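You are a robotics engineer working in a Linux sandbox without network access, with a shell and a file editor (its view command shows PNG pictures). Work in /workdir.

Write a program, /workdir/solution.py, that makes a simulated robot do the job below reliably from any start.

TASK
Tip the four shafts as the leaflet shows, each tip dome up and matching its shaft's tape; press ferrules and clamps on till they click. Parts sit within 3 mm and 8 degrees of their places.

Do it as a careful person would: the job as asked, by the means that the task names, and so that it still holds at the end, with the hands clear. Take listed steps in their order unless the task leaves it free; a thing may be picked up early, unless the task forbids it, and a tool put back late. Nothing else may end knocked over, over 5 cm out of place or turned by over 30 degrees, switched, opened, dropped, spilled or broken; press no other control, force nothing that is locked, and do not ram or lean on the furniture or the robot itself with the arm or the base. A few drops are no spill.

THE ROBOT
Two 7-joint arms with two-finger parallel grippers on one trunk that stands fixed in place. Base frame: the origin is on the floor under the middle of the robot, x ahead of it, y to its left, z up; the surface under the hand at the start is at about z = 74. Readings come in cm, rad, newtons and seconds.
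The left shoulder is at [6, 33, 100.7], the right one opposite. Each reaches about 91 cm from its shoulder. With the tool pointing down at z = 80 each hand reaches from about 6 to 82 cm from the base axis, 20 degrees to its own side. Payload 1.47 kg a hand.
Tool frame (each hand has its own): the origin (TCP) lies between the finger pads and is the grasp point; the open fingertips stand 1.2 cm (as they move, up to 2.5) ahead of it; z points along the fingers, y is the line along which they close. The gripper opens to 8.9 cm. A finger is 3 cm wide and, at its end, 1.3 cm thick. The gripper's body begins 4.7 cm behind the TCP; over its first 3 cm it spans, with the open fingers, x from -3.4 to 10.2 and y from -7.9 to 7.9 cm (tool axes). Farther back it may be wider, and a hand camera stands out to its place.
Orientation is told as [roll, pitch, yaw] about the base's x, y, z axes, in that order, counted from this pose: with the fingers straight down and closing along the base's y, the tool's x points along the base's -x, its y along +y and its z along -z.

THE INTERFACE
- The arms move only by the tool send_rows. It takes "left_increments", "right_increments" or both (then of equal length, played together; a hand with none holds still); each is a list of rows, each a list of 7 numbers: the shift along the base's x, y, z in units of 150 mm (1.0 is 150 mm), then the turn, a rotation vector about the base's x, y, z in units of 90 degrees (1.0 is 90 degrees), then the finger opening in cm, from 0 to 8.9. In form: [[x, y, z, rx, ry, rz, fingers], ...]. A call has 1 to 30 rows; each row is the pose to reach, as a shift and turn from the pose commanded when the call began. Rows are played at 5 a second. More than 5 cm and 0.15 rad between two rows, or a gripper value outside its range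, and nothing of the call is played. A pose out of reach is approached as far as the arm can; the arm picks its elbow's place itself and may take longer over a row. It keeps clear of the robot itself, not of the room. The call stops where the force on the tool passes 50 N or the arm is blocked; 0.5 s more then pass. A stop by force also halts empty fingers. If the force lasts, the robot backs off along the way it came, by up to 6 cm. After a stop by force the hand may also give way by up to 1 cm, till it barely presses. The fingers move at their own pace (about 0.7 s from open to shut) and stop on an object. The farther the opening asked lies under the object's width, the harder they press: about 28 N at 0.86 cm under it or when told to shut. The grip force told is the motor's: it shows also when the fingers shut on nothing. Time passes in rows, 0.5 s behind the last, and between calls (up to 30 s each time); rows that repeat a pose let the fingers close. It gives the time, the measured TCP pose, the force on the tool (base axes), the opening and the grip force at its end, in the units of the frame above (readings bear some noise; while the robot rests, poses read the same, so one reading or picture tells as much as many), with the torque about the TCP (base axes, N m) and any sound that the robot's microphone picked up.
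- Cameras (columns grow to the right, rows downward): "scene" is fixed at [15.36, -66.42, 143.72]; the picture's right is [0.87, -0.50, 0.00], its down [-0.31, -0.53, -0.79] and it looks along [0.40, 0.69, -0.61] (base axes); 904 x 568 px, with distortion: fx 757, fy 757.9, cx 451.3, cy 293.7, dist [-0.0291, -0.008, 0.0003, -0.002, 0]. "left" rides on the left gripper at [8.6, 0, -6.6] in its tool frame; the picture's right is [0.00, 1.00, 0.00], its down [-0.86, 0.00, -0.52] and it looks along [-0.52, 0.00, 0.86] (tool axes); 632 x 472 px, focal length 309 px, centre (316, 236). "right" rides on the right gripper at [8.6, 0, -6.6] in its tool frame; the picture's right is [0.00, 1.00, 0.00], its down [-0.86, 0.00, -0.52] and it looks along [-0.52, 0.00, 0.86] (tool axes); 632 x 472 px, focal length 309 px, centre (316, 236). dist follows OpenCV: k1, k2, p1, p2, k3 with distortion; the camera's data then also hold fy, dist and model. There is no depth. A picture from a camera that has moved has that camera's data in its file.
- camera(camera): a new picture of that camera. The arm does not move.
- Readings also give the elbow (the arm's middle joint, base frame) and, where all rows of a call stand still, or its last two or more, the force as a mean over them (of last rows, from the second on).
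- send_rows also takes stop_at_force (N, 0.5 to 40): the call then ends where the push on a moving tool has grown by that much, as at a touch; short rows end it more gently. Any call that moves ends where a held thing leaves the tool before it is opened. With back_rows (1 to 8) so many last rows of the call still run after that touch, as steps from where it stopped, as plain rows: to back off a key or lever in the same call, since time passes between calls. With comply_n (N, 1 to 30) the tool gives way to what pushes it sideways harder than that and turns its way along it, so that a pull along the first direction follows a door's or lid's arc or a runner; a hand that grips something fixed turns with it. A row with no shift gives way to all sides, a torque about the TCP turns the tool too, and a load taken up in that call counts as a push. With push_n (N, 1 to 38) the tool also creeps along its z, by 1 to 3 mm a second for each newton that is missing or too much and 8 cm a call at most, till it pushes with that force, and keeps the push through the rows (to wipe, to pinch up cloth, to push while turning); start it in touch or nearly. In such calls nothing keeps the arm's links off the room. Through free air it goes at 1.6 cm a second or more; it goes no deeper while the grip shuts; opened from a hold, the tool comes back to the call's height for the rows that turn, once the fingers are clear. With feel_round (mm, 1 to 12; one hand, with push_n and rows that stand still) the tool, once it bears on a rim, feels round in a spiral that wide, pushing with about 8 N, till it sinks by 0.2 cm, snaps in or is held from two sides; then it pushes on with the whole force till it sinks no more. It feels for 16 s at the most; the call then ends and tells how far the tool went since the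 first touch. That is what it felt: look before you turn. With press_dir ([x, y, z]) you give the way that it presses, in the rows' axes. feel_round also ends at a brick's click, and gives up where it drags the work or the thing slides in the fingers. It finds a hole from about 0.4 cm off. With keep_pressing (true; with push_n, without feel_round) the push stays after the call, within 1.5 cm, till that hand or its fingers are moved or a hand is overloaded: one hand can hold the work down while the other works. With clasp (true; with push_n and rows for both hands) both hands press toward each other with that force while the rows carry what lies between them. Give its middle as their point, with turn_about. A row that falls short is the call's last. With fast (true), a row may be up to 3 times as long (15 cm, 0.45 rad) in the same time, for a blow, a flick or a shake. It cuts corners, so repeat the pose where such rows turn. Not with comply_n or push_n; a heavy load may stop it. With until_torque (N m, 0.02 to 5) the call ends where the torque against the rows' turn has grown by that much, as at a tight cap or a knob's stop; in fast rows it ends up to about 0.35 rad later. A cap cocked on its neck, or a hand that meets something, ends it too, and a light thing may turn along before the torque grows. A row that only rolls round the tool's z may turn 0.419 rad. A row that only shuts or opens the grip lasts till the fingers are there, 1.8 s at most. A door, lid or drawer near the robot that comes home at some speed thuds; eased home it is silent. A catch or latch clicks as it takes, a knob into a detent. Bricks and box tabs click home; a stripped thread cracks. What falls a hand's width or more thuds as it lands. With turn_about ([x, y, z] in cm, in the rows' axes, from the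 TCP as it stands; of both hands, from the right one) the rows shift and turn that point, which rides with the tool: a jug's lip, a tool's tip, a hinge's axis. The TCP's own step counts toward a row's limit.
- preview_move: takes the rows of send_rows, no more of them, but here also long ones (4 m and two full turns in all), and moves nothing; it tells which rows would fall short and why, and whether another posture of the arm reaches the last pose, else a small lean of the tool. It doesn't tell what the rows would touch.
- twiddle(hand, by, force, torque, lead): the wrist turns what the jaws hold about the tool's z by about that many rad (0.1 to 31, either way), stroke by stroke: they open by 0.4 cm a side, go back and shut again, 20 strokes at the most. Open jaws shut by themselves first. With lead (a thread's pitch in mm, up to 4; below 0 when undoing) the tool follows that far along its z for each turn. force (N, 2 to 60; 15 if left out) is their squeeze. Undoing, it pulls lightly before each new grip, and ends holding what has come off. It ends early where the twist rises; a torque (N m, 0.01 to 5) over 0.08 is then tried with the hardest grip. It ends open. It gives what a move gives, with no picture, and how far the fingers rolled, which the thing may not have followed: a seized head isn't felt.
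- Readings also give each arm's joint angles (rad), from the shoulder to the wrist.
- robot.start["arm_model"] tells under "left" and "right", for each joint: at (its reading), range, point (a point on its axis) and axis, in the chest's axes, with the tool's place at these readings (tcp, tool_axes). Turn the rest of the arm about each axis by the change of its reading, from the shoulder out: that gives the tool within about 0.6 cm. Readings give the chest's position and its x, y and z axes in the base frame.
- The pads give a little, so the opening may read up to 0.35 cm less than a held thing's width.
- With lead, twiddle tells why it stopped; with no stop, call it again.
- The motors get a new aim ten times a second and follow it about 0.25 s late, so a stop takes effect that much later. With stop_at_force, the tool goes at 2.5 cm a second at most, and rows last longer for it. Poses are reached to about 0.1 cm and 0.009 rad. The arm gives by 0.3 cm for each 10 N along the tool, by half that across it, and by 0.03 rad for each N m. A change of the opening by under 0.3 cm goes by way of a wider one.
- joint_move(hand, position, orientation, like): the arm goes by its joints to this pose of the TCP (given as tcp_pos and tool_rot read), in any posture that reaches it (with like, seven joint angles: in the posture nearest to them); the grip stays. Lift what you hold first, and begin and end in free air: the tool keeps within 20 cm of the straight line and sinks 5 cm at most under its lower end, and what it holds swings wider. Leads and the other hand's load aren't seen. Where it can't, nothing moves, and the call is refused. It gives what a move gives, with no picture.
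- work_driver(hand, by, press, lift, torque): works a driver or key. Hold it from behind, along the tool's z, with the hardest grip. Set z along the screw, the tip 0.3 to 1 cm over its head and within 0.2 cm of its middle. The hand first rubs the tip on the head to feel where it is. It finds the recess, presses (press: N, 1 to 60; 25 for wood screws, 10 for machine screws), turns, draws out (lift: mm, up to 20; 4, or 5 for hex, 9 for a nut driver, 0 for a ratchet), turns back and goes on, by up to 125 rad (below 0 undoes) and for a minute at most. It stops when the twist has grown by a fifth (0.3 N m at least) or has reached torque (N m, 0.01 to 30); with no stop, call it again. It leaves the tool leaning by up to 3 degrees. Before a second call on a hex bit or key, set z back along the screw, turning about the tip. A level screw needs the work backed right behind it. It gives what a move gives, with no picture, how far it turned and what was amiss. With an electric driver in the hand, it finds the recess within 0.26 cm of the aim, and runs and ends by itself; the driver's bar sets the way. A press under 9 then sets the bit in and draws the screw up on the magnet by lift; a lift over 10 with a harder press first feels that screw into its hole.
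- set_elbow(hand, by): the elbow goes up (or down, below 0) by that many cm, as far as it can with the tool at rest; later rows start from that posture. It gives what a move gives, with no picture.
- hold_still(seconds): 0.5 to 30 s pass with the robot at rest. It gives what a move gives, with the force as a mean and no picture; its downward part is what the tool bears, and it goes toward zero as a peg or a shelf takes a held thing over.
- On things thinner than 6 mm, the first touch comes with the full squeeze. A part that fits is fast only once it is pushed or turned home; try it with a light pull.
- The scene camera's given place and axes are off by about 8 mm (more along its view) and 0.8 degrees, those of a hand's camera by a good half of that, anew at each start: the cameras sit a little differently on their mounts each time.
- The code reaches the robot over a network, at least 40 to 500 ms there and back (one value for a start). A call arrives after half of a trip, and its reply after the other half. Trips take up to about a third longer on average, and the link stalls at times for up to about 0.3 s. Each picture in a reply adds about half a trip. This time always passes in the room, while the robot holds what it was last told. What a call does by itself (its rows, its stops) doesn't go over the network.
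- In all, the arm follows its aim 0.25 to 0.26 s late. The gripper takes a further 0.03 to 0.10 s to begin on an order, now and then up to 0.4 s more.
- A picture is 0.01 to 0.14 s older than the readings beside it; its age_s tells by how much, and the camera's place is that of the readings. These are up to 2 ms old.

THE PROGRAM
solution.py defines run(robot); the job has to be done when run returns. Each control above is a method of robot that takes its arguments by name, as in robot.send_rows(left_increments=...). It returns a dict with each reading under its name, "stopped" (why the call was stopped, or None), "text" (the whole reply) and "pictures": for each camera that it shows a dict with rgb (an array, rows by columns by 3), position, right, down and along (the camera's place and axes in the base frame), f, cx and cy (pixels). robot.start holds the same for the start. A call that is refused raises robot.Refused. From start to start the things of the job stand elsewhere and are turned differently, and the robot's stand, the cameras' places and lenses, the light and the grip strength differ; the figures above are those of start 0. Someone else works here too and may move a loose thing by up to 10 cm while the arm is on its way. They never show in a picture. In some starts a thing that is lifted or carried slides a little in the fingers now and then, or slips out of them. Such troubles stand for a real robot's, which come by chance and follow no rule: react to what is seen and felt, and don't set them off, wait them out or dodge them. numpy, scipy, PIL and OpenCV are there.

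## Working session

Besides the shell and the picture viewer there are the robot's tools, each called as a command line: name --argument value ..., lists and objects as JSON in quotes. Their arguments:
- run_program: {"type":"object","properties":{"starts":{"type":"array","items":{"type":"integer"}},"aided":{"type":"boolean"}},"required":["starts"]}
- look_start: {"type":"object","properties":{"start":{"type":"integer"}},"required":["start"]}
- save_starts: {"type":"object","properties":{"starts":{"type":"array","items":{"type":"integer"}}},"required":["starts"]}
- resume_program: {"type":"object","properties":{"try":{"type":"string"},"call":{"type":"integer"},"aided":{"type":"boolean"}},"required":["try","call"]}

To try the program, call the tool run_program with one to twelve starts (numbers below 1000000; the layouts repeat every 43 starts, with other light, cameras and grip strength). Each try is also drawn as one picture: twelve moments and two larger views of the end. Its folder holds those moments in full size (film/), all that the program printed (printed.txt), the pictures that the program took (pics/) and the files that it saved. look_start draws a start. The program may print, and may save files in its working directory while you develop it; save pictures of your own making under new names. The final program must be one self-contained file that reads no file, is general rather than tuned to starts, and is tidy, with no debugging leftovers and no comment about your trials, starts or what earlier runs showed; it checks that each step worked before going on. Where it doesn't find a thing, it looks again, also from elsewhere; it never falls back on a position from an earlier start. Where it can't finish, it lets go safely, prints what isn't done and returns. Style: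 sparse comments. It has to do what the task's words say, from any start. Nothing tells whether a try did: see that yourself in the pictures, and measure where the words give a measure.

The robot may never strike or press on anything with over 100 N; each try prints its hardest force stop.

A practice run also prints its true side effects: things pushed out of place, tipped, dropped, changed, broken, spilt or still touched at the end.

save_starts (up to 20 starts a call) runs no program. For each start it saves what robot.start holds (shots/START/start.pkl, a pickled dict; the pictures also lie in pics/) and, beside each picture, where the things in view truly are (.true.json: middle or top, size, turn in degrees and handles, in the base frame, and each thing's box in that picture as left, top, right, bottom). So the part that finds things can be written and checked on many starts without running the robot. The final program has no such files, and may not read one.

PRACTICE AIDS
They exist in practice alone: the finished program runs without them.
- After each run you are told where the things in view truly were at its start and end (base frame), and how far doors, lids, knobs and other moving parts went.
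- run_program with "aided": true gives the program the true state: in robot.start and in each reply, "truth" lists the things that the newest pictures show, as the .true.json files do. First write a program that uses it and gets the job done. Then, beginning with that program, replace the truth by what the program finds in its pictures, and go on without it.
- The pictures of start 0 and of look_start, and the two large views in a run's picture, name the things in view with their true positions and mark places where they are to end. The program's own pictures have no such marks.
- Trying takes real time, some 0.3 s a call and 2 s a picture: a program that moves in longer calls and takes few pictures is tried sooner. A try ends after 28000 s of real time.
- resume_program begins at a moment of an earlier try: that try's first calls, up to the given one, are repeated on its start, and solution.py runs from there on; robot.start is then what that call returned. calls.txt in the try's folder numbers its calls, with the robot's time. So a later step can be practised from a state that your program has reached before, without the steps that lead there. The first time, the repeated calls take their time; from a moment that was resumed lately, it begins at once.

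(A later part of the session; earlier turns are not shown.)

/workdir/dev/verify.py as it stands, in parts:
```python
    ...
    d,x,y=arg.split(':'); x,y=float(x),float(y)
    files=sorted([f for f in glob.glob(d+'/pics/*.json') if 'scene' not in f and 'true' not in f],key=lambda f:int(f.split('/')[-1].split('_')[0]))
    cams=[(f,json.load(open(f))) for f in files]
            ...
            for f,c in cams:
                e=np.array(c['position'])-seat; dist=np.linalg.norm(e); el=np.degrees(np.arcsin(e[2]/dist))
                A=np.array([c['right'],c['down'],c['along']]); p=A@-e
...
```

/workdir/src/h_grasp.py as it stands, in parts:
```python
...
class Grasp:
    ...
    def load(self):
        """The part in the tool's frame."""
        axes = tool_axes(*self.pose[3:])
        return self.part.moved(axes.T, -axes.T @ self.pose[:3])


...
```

View /tmp/a.png

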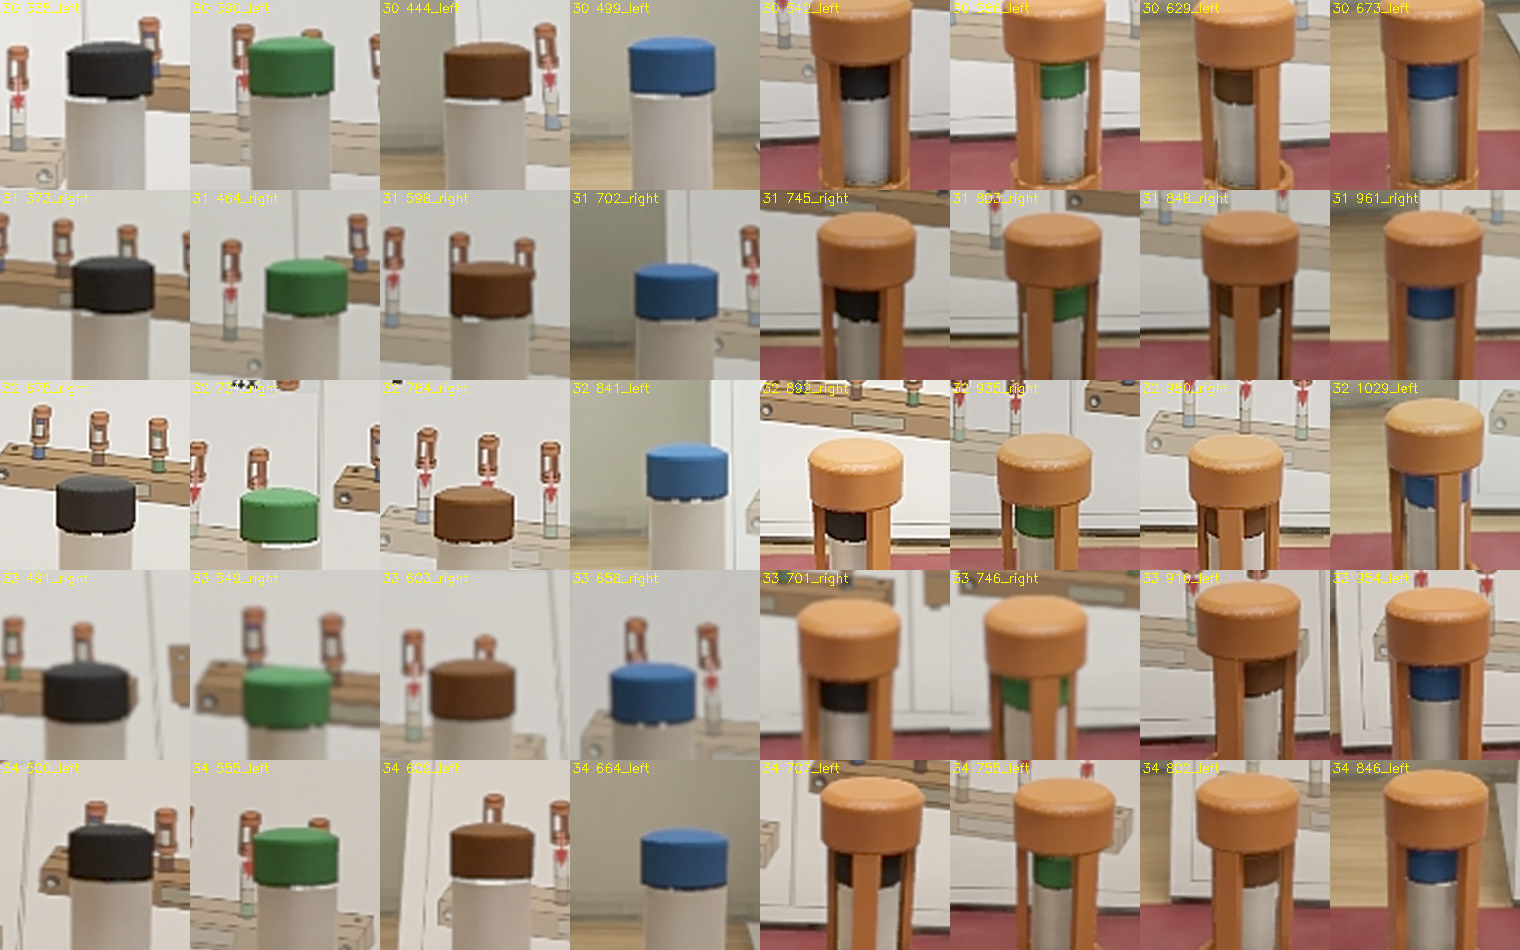

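```bash
cd /workdir; cat > dev/tapes.py <<'P'
"""tapes.py out.png run_dir:x:y ...  -> per start: the whole row of shafts in the last pictures that show it"""
import sys,glob,json,numpy as np,cv2
rows=[]
for arg in sys.argv[2:]:
    d,x,y=arg.split(':'); x,y=float(x),float(y)
    files=sorted([f for f in glob.glob(d+'/pics/*.json') if 'scene' not in f and 'true' not in f],key=lambda f:int(f.split('/')[-1].split('_')[0]))
    cams=[(f,json.load(open(f))) for f in files]; cells=[]
    for off in (-10.5,-3.5,3.5,10.5):
        seat=np.array([x,y+off,82.1]); got=None
        for f,c in cams:
            e=np.array(c['position'])-seat; dist=np.linalg.norm(e); el=np.degrees(np.arcsin(e[2]/dist))
            A=np.array([c['right'],c['down'],c['along']]); p=A@(-e-[0,0,2.2])
            if 18<el<41 and 14<dist<16.2 and p[2]>0 and abs(p[0]/p[2])<0.08 and abs(p[1]/p[2])<0.75: got=(f,c,p)
        im=np.zeros((240,130,3),np.uint8)
        if got:
            f,c,p=got; src=cv2.imread(f[:-5]+'.png'); m=c['f']*p[:2]/p[2]+[c['cx'],c['cy']]; s=120/(c['f']*4.4/p[2])
            im=cv2.warpAffine((255*(src/255.)**.7).astype(np.uint8),np.array([[-s,0,65+s*m[0]],[0,-s,120+s*m[1]]]),(130,240),flags=cv2.INTER_CUBIC)
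            cv2.putText(im,d.split('start')[1],(2,12),0,.42,(0,0,255))
        cells.append(im)
    rows.append(np.hstack(cells))
while len(rows)%3: rows.append(0*rows[0])
cv2.imwrite(sys.argv[1],np.vstack([np.hstack(rows[i:i+3]) for i in range(0,len(rows),3)]))
P
python3 dev/tapes.py /tmp/a.png runs/029_start30:49.3:5 runs/029_start31:49.3:-5 runs/029_start32:64.3:-10 runs/029_start33:49.3:-10 runs/029_start34:44.3:5; cat runs/029_start34/printed.txt; head -30 runs/029_start34/calls.txt; grep -v "send_rows$\|camera$\|preview_move$" runs/029_start34/calls.txt | head
```

```text
Going on after trouble: a move was stopped: out of reach
Going on after trouble: a move was stopped: out of reach
Going on after trouble: a move was stopped: out of reach
All four shafts are tipped and clamped.
1 0.9 s send_rows
2 2.2 s send_rows
3 5.1 s send_rows
4 6.0 s send_rows
5 6.8 s send_rows
6 9.5 s send_rows
7 12.7 s send_rows
8 12.9 s camera
9 14.9 s send_rows
10 15.1 s camera
11 17.1 s send_rows
12 17.3 s camera
13 26.5 s send_rows
14 28.2 s send_rows
15 31.3 s send_rows
16 32.4 s send_rows
17 35.5 s send_rows
18 35.6 s camera
19 37.6 s send_rows
20 37.8 s camera
21 39.8 s send_rows
22 39.9 s camera
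23 40.2 s preview_move
24 44.3 s send_rows
25 44.5 s camera
26 44.7 s preview_move
27 47.2 s send_rows
28 47.4 s camera
29 47.7 s preview_move
30 49.8 s send_rows
49 100.8 s joint_move
452 820.2 s joint_move
```

View /tmp/a.png

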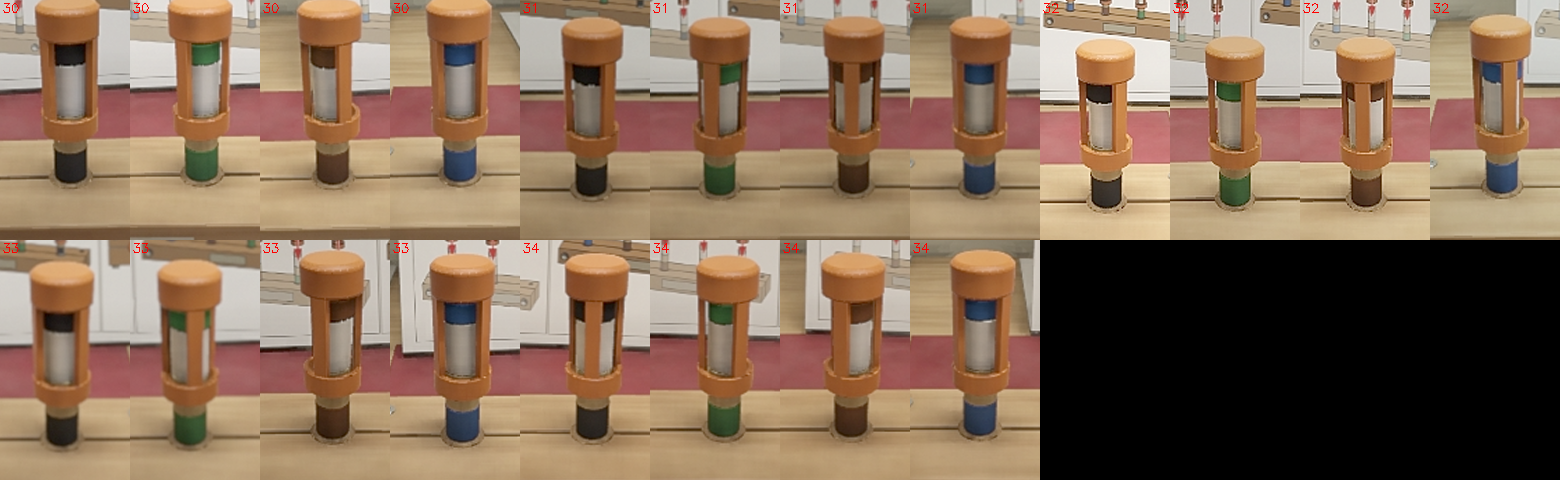

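View /workdir/runs/029_start34/film.png

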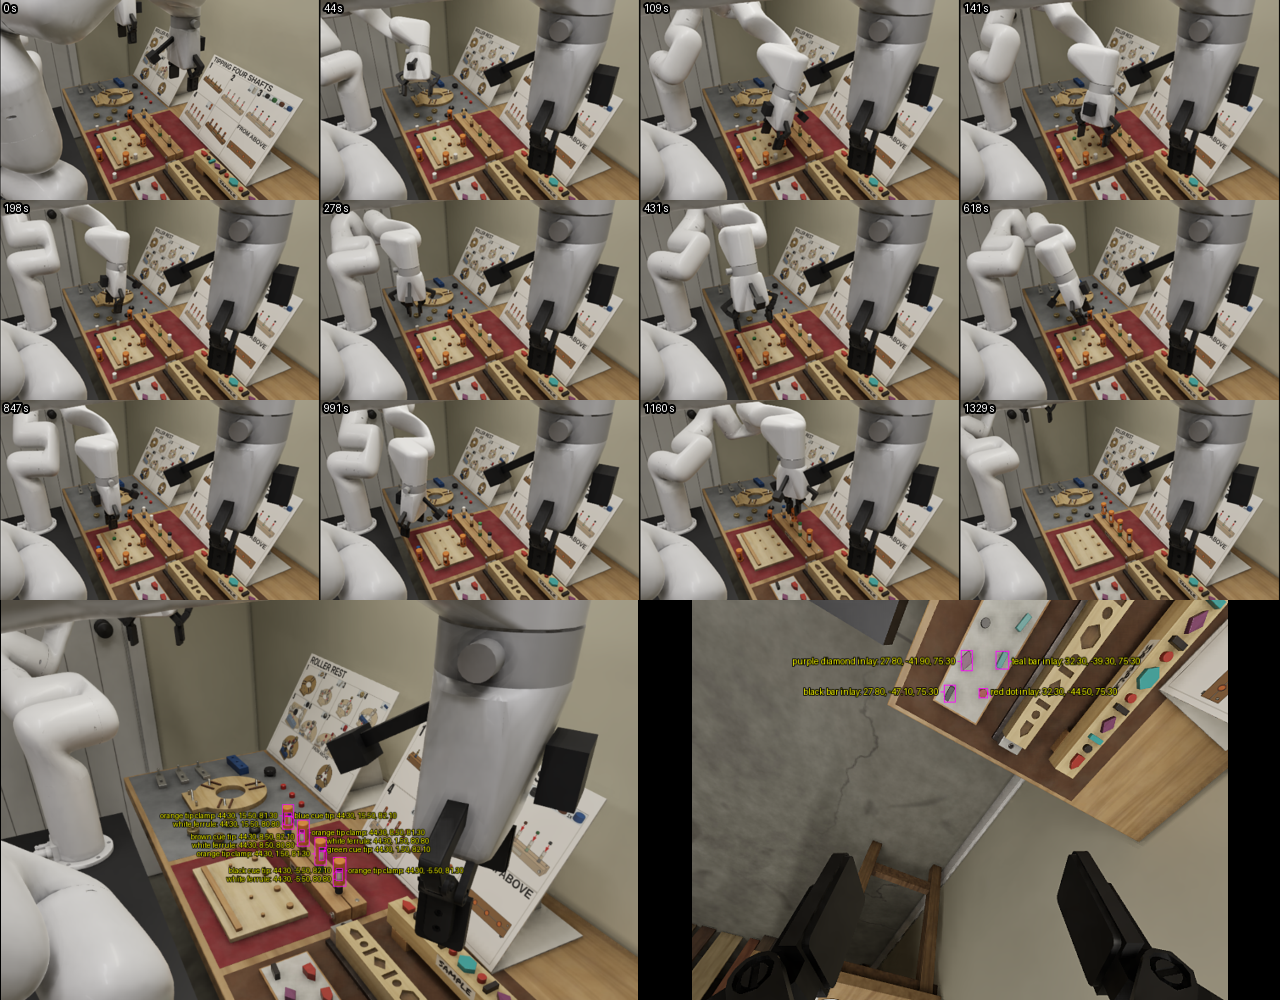

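```bash
cd /workdir; cat > dev/trace.py <<'P'
import sys,glob,json,numpy as np
d,a,b=sys.argv[1],float(sys.argv[2]),float(sys.argv[3])
calls=[l.split() for l in open(d+'/calls.txt')]
files=sorted([f for f in glob.glob(d+'/pics/*.json') if not f.split('/')[-1].startswith('000_')],key=lambda f:int(f.split('/')[-1].split('_')[0]))
cams=[i for i,c in enumerate(calls) if c[3]=='camera']
c_,s_=np.cos(np.radians(31.1)),np.sin(np.radians(31.1)); M=np.array([[0,1,0],[-c_,0,-s_],[-s_,0,c_]]).T
last=0
for i,f in zip(cams,files):
    t=float(calls[i][1]); c=json.load(open(f))
    T=np.array([c['right'],c['down'],c['along']]).T@M.T; tcp=np.array(c['position'])-T@[8.6,0,-6.6]
    if a<=t<=b: print(''.join(x[3][0] for x in calls[last:i]).ljust(34),i+1,t,f.split('/')[-1][:-5],tcp.round(1),round((np.degrees(np.arctan2(T[1,1],T[0,1]))-90)%360),round(np.degrees(np.arctan2(-T[2,0],-T[2,2]))))
    last=i+1
P
python3 dev/trace.py runs/029_start34 270 900
```

```text
psps                               146 276.5 173_left [25.9 20.2 83.5] 70 0
sssssps                            154 287.5 182_left [28.1 23.  88.8] 60 -35
ps                                 157 290.4 185_left [42.6 22.4 88.4] 90 -41
ps                                 160 293.0 189_left [42.7 14.2 88.9] 90 -32
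ps                                 163 295.9 192_left [28.8 14.1 89. ] 60 -28
ps                                 166 298.8 195_left [26.3  5.8 89.8] 90 -23
ps                                 169 301.7 198_left [42.2  5.8 89.7] 90 -23
ps                                 172 304.3 201_left [42.3 -2.9 90.9] 90 -14
ps                                 175 307.2 204_left [26.4 -2.9 90.7] 90 -14
ps                                 178 340.7 208_left [25.9 21.3 82.9] 90 20
ps                                 181 346.0 211_left [24.9 20.1 84.3] 195 10
ppppss                             188 355.7 219_left [28.4 19.8 88. ] 345 -15
psps                               193 368.9 224_left [26.  20.2 83.4] 110 0
sssssps                            201 380.6 233_left [28.3 23.2 88.6] 60 -35
ps                                 204 383.5 236_left [42.5 22.7 88.5] 90 -41
ps                                 207 386.0 239_left [42.5 14.1 88.9] 90 -32
ps                                 210 388.9 242_left [28.8 14.4 89.3] 60 -28
ps                                 213 391.9 245_left [26.3  5.7 89.5] 90 -23
ps                                 216 394.8 248_left [42.6  5.9 89.6] 90 -22
ps                                 219 397.4 252_left [42.5 -3.  90.4] 90 -14
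ps                                 222 400.3 255_left [26.1 -3.2 90.7] 90 -14
ps                                 225 433.8 259_left [25.9 21.2 82.8] 90 20
ps                                 228 439.1 262_left [25.  20.  84.2] 195 10
ppps                               233 443.5 267_left [25.4 21.1 84.1] 135 10
pssps                              239 455.2 274_left [26.4 20.3 83.4] 180 0
ss                                 242 459.5 277_left [26.8 20.3 79. ] 180 0
sssssppss                          252 473.9 287_left [30.5 22.6 89.2] 30 -28
ps                                 255 477.6 290_left [42.5 22.5 88.4] 90 -41
ps                                 258 480.1 294_left [42.5 14.1 88.9] 90 -32
ps                                 261 483.0 297_left [28.6 14.3 89.2] 60 -27
ps                                 264 486.0 300_left [26.3  5.7 89.5] 90 -23
ps                                 267 488.9 303_left [42.   5.8 89.6] 90 -23
ps                                 270 491.4 306_left [42.2 -2.9 90.5] 90 -14
ps                                 273 494.2 309_left [26.1 -2.7 90.9] 90 -14
ps                                 276 527.7 313_left [26.2 21.3 82.8] 90 20
ps                                 279 533.1 316_left [25.  19.9 83.9] 195 10
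ppss                               284 542.2 321_left [28.3 20.2 87.7] 0 -15
ppsps                              290 558.0 328_left [27.3 19.9 83.9] 0 -40
ss                                 293 561.7 331_left [27.3 20.3 79.4] 0 -40
sssspsssssssssps                   310 588.1 349_left [33.9 11.7 84. ] 60 20
ps                                 313 592.9 352_left [32.8 11.3 83.8] 150 20
ps                                 316 597.6 355_left [33.   9.9 83.8] 240 20
pss                                320 612.2 359_left [34.3 10.6 83.8] 330 20
ps                                 323 620.7 363_left [34.4 11.3 83.8] 15 20
psps                               328 628.4 368_left [33.4 11.1 83.4] 0 0
ss                                 331 631.7 371_left [33.4 11.1 80. ] 0 0
sssspss                            339 641.2 379_left [44.5  8.8 85.7] 360 0
s                                  341 644.0 381_left [44.2  8.7 85.1] 0 0
ssssssssps                         352 661.1 393_left [24.3 -7.9 83.7] 0 10
ps                                 355 666.3 396_left [23.  -7.2 82.6] 105 20
ps                                 358 671.5 399_left [22.4 -8.6 83.8] 210 10
psps                               363 681.2 404_left [23.3 -8.  83.2] 90 0
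ss                                 366 684.9 407_left [23.4 -8.2 79. ] 90 0
sssspss                            374 696.4 416_left [44.4 15.7 85.8] 0 0
s                                  376 698.9 418_left [44.5 15.5 85.1] 0 0
s                                  378 701.2 420_left [44.3 15.6 84.9] 0 0
sssssssps                          388 716.6 430_left [26.8 17.  87.3] 360 -15
pss                                392 726.3 435_left [23.5 16.7 83.1] 180 10
ps                                 395 730.6 438_left [24.2 17.9 83.1] 105 10
pssps                              401 738.9 444_left [24.2 17.2 83.4] 120 0
ss                                 404 743.8 447_left [24.3 17.2 77.9] 120 0
sssspss                            412 756.1 455_left [44.5 -5.3 85.6] 0 0
s                                  414 758.6 457_left [45.  -5.4 85.1] 0 0
sssssssssssssssssss                434 789.0 478_left [44.4 -5.5 86.1] 360 0
sssssssssssss                      448 812.2 493_left [44.8 -5.2 86. ] 360 0
sssjps                             455 826.1 500_left [42.8 -5.2 85.5] 360 50
ps                                 458 829.5 503_left [30.5 10.2 83.1] 15 20
ps                                 461 834.1 506_left [29.3 10.7 83.4] 105 20
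ps                                 464 838.7 509_left [28.7  9.7 83.2] 195 20
pssps                              470 846.6 515_left [29.1 10.  83.4] 180 0
ss                                 473 850.6 519_left [29.1  9.8 78.9] 180 0
sssspsss                           482 864.9 528_left [44.8  1.8 85.8] 0 0
s                                  484 867.4 530_left [44.8  1.7 85.2] 0 0
sssssssssssssssssss                504 897.6 551_left [44.5  1.7 86.1] 0 0
```

run_program --starts '[35,36,37,38,39,40,41,42]'

```text
start 35: the program ran to its end; ended at 1044 s after 637 calls; force stops 0; side effects: none; picture: runs/030_start35/film.png
truly, at the start (base frame, cm): blue cue tip middle [31.8, 3.8, 74.4], turned -92.0 degrees; brown cue tip middle [31.2, -15.1, 74.4], turned -87.0 degrees; green cue tip middle [48.5, 13.5, 74.4], turned -8.0 degrees; black cue tip middle [49.7, -6.3, 74.4], turned -174.0 degrees; white ferrule middle [41.0, -9.9, 75.9], turned 125.0 degrees; orange tip clamp middle [40.7, 4.9, 77.3], turned -114.0 degrees; white ferrule middle [31.0, 16.2, 74.9], turned 61.0 degrees; orange tip clamp middle [49.9, 7.5, 76.3], turned -150.0 degrees; white ferrule middle [34.7, -4.7, 75.9], turned -118.0 degrees; orange tip clamp middle [41.2, 10.7, 77.3], turned -134.0 degrees; white ferrule middle [41.5, 14.6, 74.9], turned 79.0 degrees; orange tip clamp middle [42.4, -14.7, 76.3], turned -172.0 degrees; red arrow inlay middle [42.3, -23.5, 75.3], turned -86.0 degrees; black bar inlay middle [37.8, -20.9, 75.3], turned -6.0 degrees; purple diamond inlay middle [37.8, -26.1, 75.3], turned 96.0 degrees; red arrow inlay middle [42.3, -28.7, 75.3], turned -101.0 degrees
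truly, at the end (base frame, cm): blue cue tip middle [54.3, 10.5, 82.1], turned 83.0 degrees; green cue tip middle [54.3, -3.5, 82.1], turned 165.0 degrees; black cue tip middle [54.3, -10.5, 82.1], turned 8.0 degrees; white ferrule middle [54.3, -10.5, 80.8], turned -135.0 degrees; orange tip clamp middle [54.3, 3.5, 81.3], turned 66.0 degrees; white ferrule middle [54.3, 10.5, 80.8], turned 151.0 degrees; orange tip clamp middle [54.3, -3.5, 81.3], turned 31.0 degrees; white ferrule middle [54.3, -3.5, 80.8], turned 72.0 degrees; orange tip clamp middle [54.3, 10.5, 81.3], turned 47.0 degrees; white ferrule middle [54.3, 3.5, 80.8], turned -162.0 degrees; orange tip clamp middle [54.3, -10.5, 81.3], turned -62.0 degrees; purple diamond inlay middle [37.8, -46.9, 75.3], turned 100.0 degrees; black bar inlay middle [37.8, -52.1, 75.3], turned -1.0 degrees; black dot inlay middle [37.8, -41.7, 75.3], turned 87.0 degrees; slotted wheel arm middle [37.9, 53.2, 75.4], turned -95.0 degrees; red dot inlay middle [42.3, -49.5, 75.3], turned 82.0 degrees
All four shafts are tipped and clamped.

start 36: the program ran to its end; ended at 1066 s after 639 calls; force stops 0; side effects: none; picture: runs/030_start36/film.png
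truly, at the start (base frame, cm): blue cue tip middle [33.5, 3.2, 75.4], turned -176.0 degrees; brown cue tip middle [38.5, -12.4, 74.4], turned -105.0 degrees; green cue tip middle [33.4, -3.5, 75.4], turned 2.0 degrees; black cue tip middle [23.8, -15.0, 74.4], turned -10.0 degrees; white ferrule middle [22.3, 3.8, 74.9], turned -109.0 degrees; orange tip clamp middle [40.0, 1.7, 76.3], turned 14.0 degrees; white ferrule middle [32.7, -12.6, 74.9], turned -112.0 degrees; orange tip clamp middle [21.1, -3.1, 76.3], turned -47.0 degrees; white ferrule middle [27.1, 14.0, 74.9], turned 174.0 degrees; orange tip clamp middle [37.8, 14.2, 76.3], turned -122.0 degrees; white ferrule middle [22.5, 0.6, 74.9], turned 91.0 degrees; orange tip clamp middle [37.6, -2.1, 77.3], turned -116.0 degrees; black rubber wheel middle [40.3, 19.3, 74.5], turned -90.0 degrees; black rubber wheel middle [48.3, 19.3, 74.5], turned -90.0 degrees; black rubber wheel middle [44.3, 24.5, 74.5], turned -90.0 degrees; red arrow inlay middle [32.3, -23.5, 75.3], turned -86.0 degrees
truly, at the end (base frame, cm): blue cue tip middle [44.3, 10.5, 82.1], turned 9.0 degrees; brown cue tip middle [44.3, 3.5, 82.1], turned -97.0 degrees; green cue tip middle [44.3, -3.6, 82.1], turned 4.0 degrees; black cue tip middle [44.2, -10.6, 82.1], turned 78.0 degrees; white ferrule middle [44.3, 10.5, 80.8], turned 71.0 degrees; orange tip clamp middle [44.3, -3.5, 81.3], turned -167.0 degrees; white ferrule middle [44.3, -10.5, 80.8], turned -21.0 degrees; orange tip clamp middle [44.3, 10.5, 81.3], turned 144.0 degrees; white ferrule middle [44.3, 3.5, 80.8], turned -76.0 degrees; orange tip clamp middle [44.3, 3.5, 81.3], turned 58.0 degrees; white ferrule middle [44.3, -3.5, 80.8], turned -179.0 degrees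; orange tip clamp middle [44.3, -10.5, 81.3], turned 59.0 degrees; purple diamond inlay middle [27.8, -46.9, 75.3], turned 100.0 degrees; red dot inlay middle [32.3, -49.5, 75.3], turned 82.0 degrees; teal bar inlay middle [32.3, -44.3, 75.3], turned 3.0 degrees; black bar inlay middle [27.8, -52.1, 75.3], turned -1.0 degrees
All four shafts are tipped and clamped.

start 37: the program ran to its end; ended at 2777 s after 1547 calls; force stops 0; side effects: none; picture: runs/030_start37/film.png
truly, at the start (base frame, cm): blue cue tip middle [33.3, 3.5, 74.4], turned -84.0 degrees; brown cue tip middle [49.6, -9.3, 74.4], turned -50.0 degrees; green cue tip middle [49.6, -0.5, 74.7], turned 95.0 degrees; black cue tip middle [43.6, 8.0, 75.4], turned 44.0 degrees; white ferrule middle [34.0, 15.2, 74.9], turned 163.0 degrees; orange tip clamp middle [49.6, 8.0, 76.3], turned -135.0 degrees; white ferrule middle [42.7, 12.7, 74.9], turned -79.0 degrees; orange tip clamp middle [40.3, -14.7, 76.3], turned -113.0 degrees; white ferrule middle [47.6, 15.3, 74.9], turned -150.0 degrees; orange tip clamp middle [31.2, -13.4, 76.3], turned 74.0 degrees; white ferrule middle [42.2, -4.6, 75.9], turned 100.0 degrees; orange tip clamp middle [44.3, 1.0, 77.3], turned 3.0 degrees; red arrow inlay middle [42.3, -23.5, 75.3], turned -86.0 degrees; black bar inlay middle [37.8, -20.9, 75.3], turned -6.0 degrees; purple diamond inlay middle [37.8, -26.1, 75.3], turned 96.0 degrees; red arrow inlay middle [42.3, -28.7, 75.3], turned -101.0 degrees
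truly, at the end (base frame, cm): blue cue tip middle [54.3, 10.5, 82.1], turned 101.0 degrees; brown cue tip middle [54.3, 3.5, 82.1], turned 125.0 degrees; green cue tip middle [54.3, -3.5, 82.1], turned 169.0 degrees; black cue tip middle [67.6, -6.7, 75.0], turned 78.0 degrees; white ferrule middle [54.3, 10.5, 80.8], turned -97.0 degrees; orange tip clamp middle [54.3, -3.5, 81.3], turned 46.0 degrees; white ferrule middle [54.3, -3.5, 80.8], turned 11.0 degrees; orange tip clamp middle [66.3, -6.5, 75.0], turned 81.0 degrees; white ferrule middle [54.3, 3.5, 80.8], turned -49.0 degrees; orange tip clamp middle [54.3, 10.5, 81.3], turned -105.0 degrees; white ferrule middle [54.3, -10.5, 80.8], turned 169.0 degrees; orange tip clamp middle [54.3, 3.5, 81.3], turned 23.0 degrees; purple diamond inlay middle [37.8, -46.9, 75.3], turned 100.0 degrees; black bar inlay middle [37.8, -52.1, 75.3], turned -1.0 degrees; black dot inlay middle [37.8, -41.7, 75.3], turned 87.0 degrees; red dot inlay middle [42.3, -49.5, 75.3], turned 82.0 degrees
Going on after trouble: the clamp did not click
Going on after trouble: the tip is not in its place
Not done: the shaft with the black tape lacks its tip, clamp

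start 38: the program ran to its end; ended at 1432 s after 745 calls; force stops 0; side effects: none; picture: runs/030_start38/film.png
truly, at the start (base frame, cm): blue cue tip middle [34.9, 13.6, 75.7], turned -47.0 degrees; brown cue tip middle [31.8, 16.7, 74.4], turned -116.0 degrees; green cue tip middle [50.3, 20.5, 74.4], turned 124.0 degrees; black cue tip middle [35.0, 23.8, 74.4], turned 95.0 degrees; white ferrule middle [49.5, -4.9, 74.9], turned -40.0 degrees; orange tip clamp middle [44.6, -4.4, 76.3], turned 58.0 degrees; white ferrule middle [34.8, -3.8, 74.9], turned -15.0 degrees; orange tip clamp middle [49.7, 15.1, 77.0], turned 123.0 degrees; white ferrule middle [44.7, 1.4, 75.9], turned -154.0 degrees; orange tip clamp middle [39.7, -4.9, 76.3], turned -65.0 degrees; white ferrule middle [38.9, 12.2, 75.9], turned 173.0 degrees; orange tip clamp middle [44.8, 8.5, 77.3], turned -96.0 degrees; red arrow inlay middle [42.3, -13.5, 75.3], turned -86.0 degrees; black bar inlay middle [37.8, -10.9, 75.3], turned -6.0 degrees; red arrow inlay middle [42.3, -18.7, 75.3], turned -101.0 degrees; purple diamond inlay middle [37.8, -16.1, 75.3], turned 96.0 degrees
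truly, at the end (base frame, cm): blue cue tip middle [54.3, 20.4, 82.1], turned -102.0 degrees; brown cue tip middle [54.3, 13.5, 82.1], turned 60.0 degrees; green cue tip middle [54.3, 6.5, 82.1], turned -59.0 degrees; white ferrule middle [54.3, 20.5, 80.8], turned -125.0 degrees; orange tip clamp middle [54.3, 20.5, 81.3], turned -135.0 degrees; white ferrule middle [54.3, 6.5, 80.8], turned 8.0 degrees; orange tip clamp middle [54.3, 13.5, 81.3], turned -175.0 degrees; white ferrule middle [54.3, 13.5, 80.8], turned -11.0 degrees; orange tip clamp middle [54.3, 6.5, 81.3], turned 75.0 degrees; black bar inlay middle [37.8, -42.1, 75.3], turned -1.0 degrees; purple diamond inlay middle [37.8, -36.9, 75.3], turned 100.0 degrees; red dot inlay middle [42.3, -39.5, 75.3], turned 82.0 degrees; brass thumb nut middle [38.3, 34.5, 74.7], turned -90.0 degrees; black dot inlay middle [37.8, -31.7, 75.3], turned 87.0 degrees; teal bar inlay middle [42.3, -34.3, 75.3], turned 3.0 degrees; plywood rest frame middle [50.3, 47.7, 76.0], turned -90.0 degrees
All four shafts are tipped and clamped.

start 39: the program ran to its end; ended at 1423 s after 884 calls; force stops 0; side effects: none; picture: runs/030_start39/film.png
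truly, at the start (base frame, cm): blue cue tip middle [33.7, -17.2, 74.7], turned 3.0 degrees; brown cue tip middle [40.0, 1.9, 75.4], turned -8.0 degrees; green cue tip middle [30.0, 7.6, 74.4], turned 78.0 degrees; black cue tip middle [31.2, 9.4, 74.4], turned -44.0 degrees; white ferrule middle [44.4, 9.1, 74.9], turned 10.0 degrees; orange tip clamp middle [27.1, -5.4, 76.3], turned 122.0 degrees; white ferrule middle [36.9, 9.3, 74.9], turned 121.0 degrees; orange tip clamp middle [31.7, -20.1, 76.3], turned 173.0 degrees; white ferrule middle [27.5, -13.8, 74.6], turned -90.0 degrees; orange tip clamp middle [44.2, -19.8, 76.3], turned -124.0 degrees; white ferrule middle [32.4, -12.8, 75.9], turned -93.0 degrees; orange tip clamp middle [33.1, -8.3, 77.3], turned -105.0 degrees; brass thumb nut middle [41.3, 19.5, 74.7], turned -90.0 degrees; black rubber wheel middle [45.3, 14.3, 74.5], turned -90.0 degrees; brass thumb nut middle [37.3, 14.3, 74.7], turned -90.0 degrees; black rubber wheel middle [49.3, 19.5, 74.5], turned -90.0 degrees
truly, at the end (base frame, cm): blue cue tip middle [49.3, 5.5, 82.1], turned 54.0 degrees; brown cue tip middle [49.3, -1.5, 82.1], turned 123.0 degrees; green cue tip middle [49.3, -8.5, 82.1], turned 16.0 degrees; black cue tip middle [49.3, -15.6, 82.1], turned 77.0 degrees; white ferrule middle [49.3, -8.5, 80.8], turned -161.0 degrees; orange tip clamp middle [49.3, 5.5, 81.3], turned -58.0 degrees; white ferrule middle [49.3, -1.5, 80.8], turned -60.0 degrees; orange tip clamp middle [49.3, -8.5, 81.3], turned -96.0 degrees; white ferrule middle [49.3, 5.5, 80.8], turned -152.0 degrees; orange tip clamp middle [49.3, -15.5, 81.3], turned 157.0 degrees; white ferrule middle [49.3, -15.5, 80.8], turned -24.0 degrees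; orange tip clamp middle [49.3, -1.5, 81.3], turned 96.0 degrees; black dot inlay middle [32.8, -46.7, 75.3], turned 87.0 degrees; purple diamond inlay middle [32.8, -51.9, 75.3], turned 100.0 degrees; teal lozenge inlay middle [32.8, -41.5, 75.3], turned -82.0 degrees; teal bar inlay middle [37.3, -49.3, 75.3], turned 3.0 degrees
All four shafts are tipped and clamped.

start 40: the program ran to its end; ended at 1269 s after 763 calls; force stops 0; side effects: none; picture: runs/030_start40/film.png
truly, at the start (base frame, cm): blue cue tip middle [50.4, 2.8, 74.4], turned -46.0 degrees; brown cue tip middle [31.2, -9.6, 74.4], turned -131.0 degrees; green cue tip middle [33.0, -19.8, 74.4], turned 76.0 degrees; black cue tip middle [49.1, -20.6, 74.4], turned 4.0 degrees; white ferrule middle [45.6, -24.7, 74.9], turned -180.0 degrees; orange tip clamp middle [33.7, 5.7, 76.3], turned 111.0 degrees; white ferrule middle [61.8, -3.9, 74.9], turned -18.0 degrees; orange tip clamp middle [37.2, -24.5, 76.3], turned -62.0 degrees; white ferrule middle [40.2, -5.4, 75.9], turned -62.0 degrees; orange tip clamp middle [50.2, -1.9, 76.3], turned 137.0 degrees; white ferrule middle [42.8, -21.8, 74.9], turned -13.0 degrees; orange tip clamp middle [44.7, -8.6, 77.3], turned -110.0 degrees; brass thumb nut middle [46.3, 14.5, 74.7], turned -90.0 degrees; brass thumb nut middle [42.3, 9.3, 74.7], turned -90.0 degrees; brass thumb nut middle [38.3, 14.5, 74.7], turned -90.0 degrees; black rubber wheel middle [50.3, 9.3, 74.5], turned -90.0 degrees
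truly, at the end (base frame, cm): blue cue tip middle [54.3, 0.5, 82.1], turned -46.0 degrees; brown cue tip middle [54.3, -6.4, 82.1], turned 52.0 degrees; green cue tip middle [54.3, -13.5, 82.1], turned -106.0 degrees; orange tip clamp middle [54.3, -6.5, 81.3], turned -68.0 degrees; white ferrule middle [54.3, -13.5, 80.8], turned 2.0 degrees; orange tip clamp middle [54.3, 0.5, 81.3], turned 49.0 degrees; white ferrule middle [54.3, -6.5, 80.8], turned 28.0 degrees; white ferrule middle [54.3, 0.5, 80.8], turned -171.0 degrees; orange tip clamp middle [54.3, -13.5, 81.3], turned 69.0 degrees; teal lozenge inlay middle [37.8, -46.5, 75.3], turned -82.0 degrees; black dot inlay middle [37.8, -51.7, 75.3], turned 87.0 degrees; black dot inlay middle [37.8, -41.3, 75.3], turned 86.0 degrees; purple diamond inlay middle [37.8, -56.9, 75.3], turned 100.0 degrees; teal bar inlay middle [42.3, -49.1, 75.3], turned -10.0 degrees; red dot inlay middle [42.3, -43.9, 75.3], turned 91.0 degrees; felt-topped inlay board middle [40.1, -46.5, 74.3], turned -90.0 degrees
Going on after trouble: the part is not where it was
All four shafts are tipped and clamped.

start 41: the program ran to its end; ended at 1509 s after 959 calls; force stops 0; side effects: none; picture: runs/030_start41/film.png
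truly, at the start (base frame, cm): blue cue tip middle [34.7, 4.0, 75.4], turned -105.0 degrees; brown cue tip middle [40.4, 4.6, 74.4], turned -100.0 degrees; green cue tip middle [22.0, -2.1, 74.4], turned 103.0 degrees; black cue tip middle [31.1, -17.4, 74.4], turned 52.0 degrees; white ferrule middle [27.3, 9.9, 74.9], turned -25.0 degrees; orange tip clamp middle [29.7, -6.2, 77.3], turned -112.0 degrees; white ferrule middle [37.0, 8.7, 74.9], turned 151.0 degrees; orange tip clamp middle [23.2, -19.7, 76.3], turned 31.0 degrees; white ferrule middle [32.3, -1.2, 75.9], turned -154.0 degrees; orange tip clamp middle [40.1, -4.3, 76.5], turned 91.0 degrees; white ferrule middle [34.5, -19.0, 74.9], turned -103.0 degrees; orange tip clamp middle [34.5, -9.8, 77.3], turned 115.0 degrees; black rubber wheel middle [48.3, 14.3, 74.5], turned -90.0 degrees; black rubber wheel middle [40.3, 14.3, 74.5], turned -90.0 degrees; black rubber wheel middle [44.3, 19.5, 74.5], turned -90.0 degrees; brass thumb nut middle [36.3, 19.5, 74.7], turned -90.0 degrees
truly, at the end (base frame, cm): blue cue tip middle [44.3, 5.5, 82.1], turned -79.0 degrees; brown cue tip middle [44.3, -1.5, 82.1], turned -82.0 degrees; green cue tip middle [44.3, -8.5, 82.1], turned -78.0 degrees; white ferrule middle [44.3, 5.5, 80.8], turned 86.0 degrees; orange tip clamp middle [44.3, -8.5, 81.3], turned 68.0 degrees; white ferrule middle [44.3, -1.5, 80.8], turned -119.0 degrees; orange tip clamp middle [44.3, 5.5, 81.3], turned -49.0 degrees; white ferrule middle [44.3, -8.5, 80.8], turned -4.0 degrees; orange tip clamp middle [44.3, -1.5, 81.3], turned -169.0 degrees; black dot inlay middle [27.8, -46.7, 75.3], turned 87.0 degrees; teal bar inlay middle [32.3, -49.3, 75.3], turned 3.0 degrees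; purple diamond inlay middle [27.8, -51.9, 75.3], turned 100.0 degrees; teal bar inlay middle [32.3, -44.1, 75.3], turned -10.0 degrees; teal lozenge inlay middle [27.8, -41.5, 75.3], turned -82.0 degrees; red dot inlay middle [32.3, -54.5, 75.3], turned 82.0 degrees; pocketed maple blank middle [40.3, -41.5, 76.4], turned -90.0 degrees
Going on after trouble: the part is not where it was
All four shafts are tipped and clamped.

start 42: the program ran to its end; ended at 1487 s after 881 calls; force stops 0; side effects: none; picture: runs/030_start42/film.png
truly, at the start (base frame, cm): blue cue tip middle [33.7, -3.8, 75.4], turned 14.0 degrees; brown cue tip middle [38.8, -17.1, 74.4], turned 78.0 degrees; green cue tip middle [31.0, 9.1, 74.4], turned -1.0 degrees; black cue tip middle [45.6, 3.7, 74.6], turned -61.0 degrees; white ferrule middle [39.3, -20.4, 74.9], turned -147.0 degrees; orange tip clamp middle [39.9, 9.6, 76.3], turned -29.0 degrees; white ferrule middle [41.0, -11.4, 75.9], turned -34.0 degrees; orange tip clamp middle [40.3, 4.9, 77.3], turned -17.0 degrees; white ferrule middle [42.7, -19.9, 74.9], turned -133.0 degrees; orange tip clamp middle [33.6, -13.4, 77.3], turned -144.0 degrees; white ferrule middle [42.4, -3.5, 75.9], turned -17.0 degrees; orange tip clamp middle [26.4, -3.2, 75.0], turned -90.0 degrees; black rubber wheel middle [45.3, 14.3, 74.5], turned -90.0 degrees; black rubber wheel middle [53.3, 14.3, 74.5], turned -90.0 degrees; black rubber wheel middle [49.3, 19.5, 74.5], turned -90.0 degrees; brass thumb nut middle [41.3, 19.5, 74.7], turned -90.0 degrees
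truly, at the end (base frame, cm): brown cue tip middle [49.3, -1.5, 82.1], turned 169.0 degrees; black cue tip middle [49.3, -15.5, 82.1], turned -53.0 degrees; orange tip clamp middle [49.3, -1.5, 81.3], turned 150.0 degrees; white ferrule middle [49.3, -8.5, 80.8], turned 26.0 degrees; orange tip clamp middle [49.3, -8.5, 81.3], turned 163.0 degrees; white ferrule middle [49.3, -15.5, 80.8], turned -51.0 degrees; orange tip clamp middle [49.3, -15.5, 81.3], turned 56.0 degrees; white ferrule middle [49.3, -1.5, 80.8], turned 77.0 degrees; black dot inlay middle [32.8, -46.7, 75.3], turned 87.0 degrees; purple diamond inlay middle [32.8, -51.9, 75.3], turned 100.0 degrees; teal lozenge inlay middle [32.8, -41.5, 75.3], turned -82.0 degrees; teal bar inlay middle [37.3, -49.3, 75.3], turned 3.0 degrees; teal bar inlay middle [37.3, -44.1, 75.3], turned -10.0 degrees; black bar inlay middle [32.8, -57.1, 75.3], turned -1.0 degrees; red dot inlay middle [37.3, -54.5, 75.3], turned 82.0 degrees; red dot inlay middle [37.3, -38.9, 75.3], turned 91.0 degrees
Going on after trouble: the part is not where it was
All four shafts are tipped and clamped.
```

```bash
cd /workdir; cmp solution.py /tmp/sol_v6.py && echo same; A="runs/030_start35:54.3:0 runs/030_start36:44.3:0 runs/030_start37:54.3:0 runs/030_start38:54.3:10"; B="runs/030_start39:49.3:-5 runs/030_start40:54.3:-10 runs/030_start41:44.3:-5 runs/030_start42:49.3:-5"; python3 dev/verify.py /tmp/a.png $A; python3 dev/verify.py /tmp/b.png $B; python3 dev/tapes.py /tmp/c.png $A $B
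```

```text
same
```

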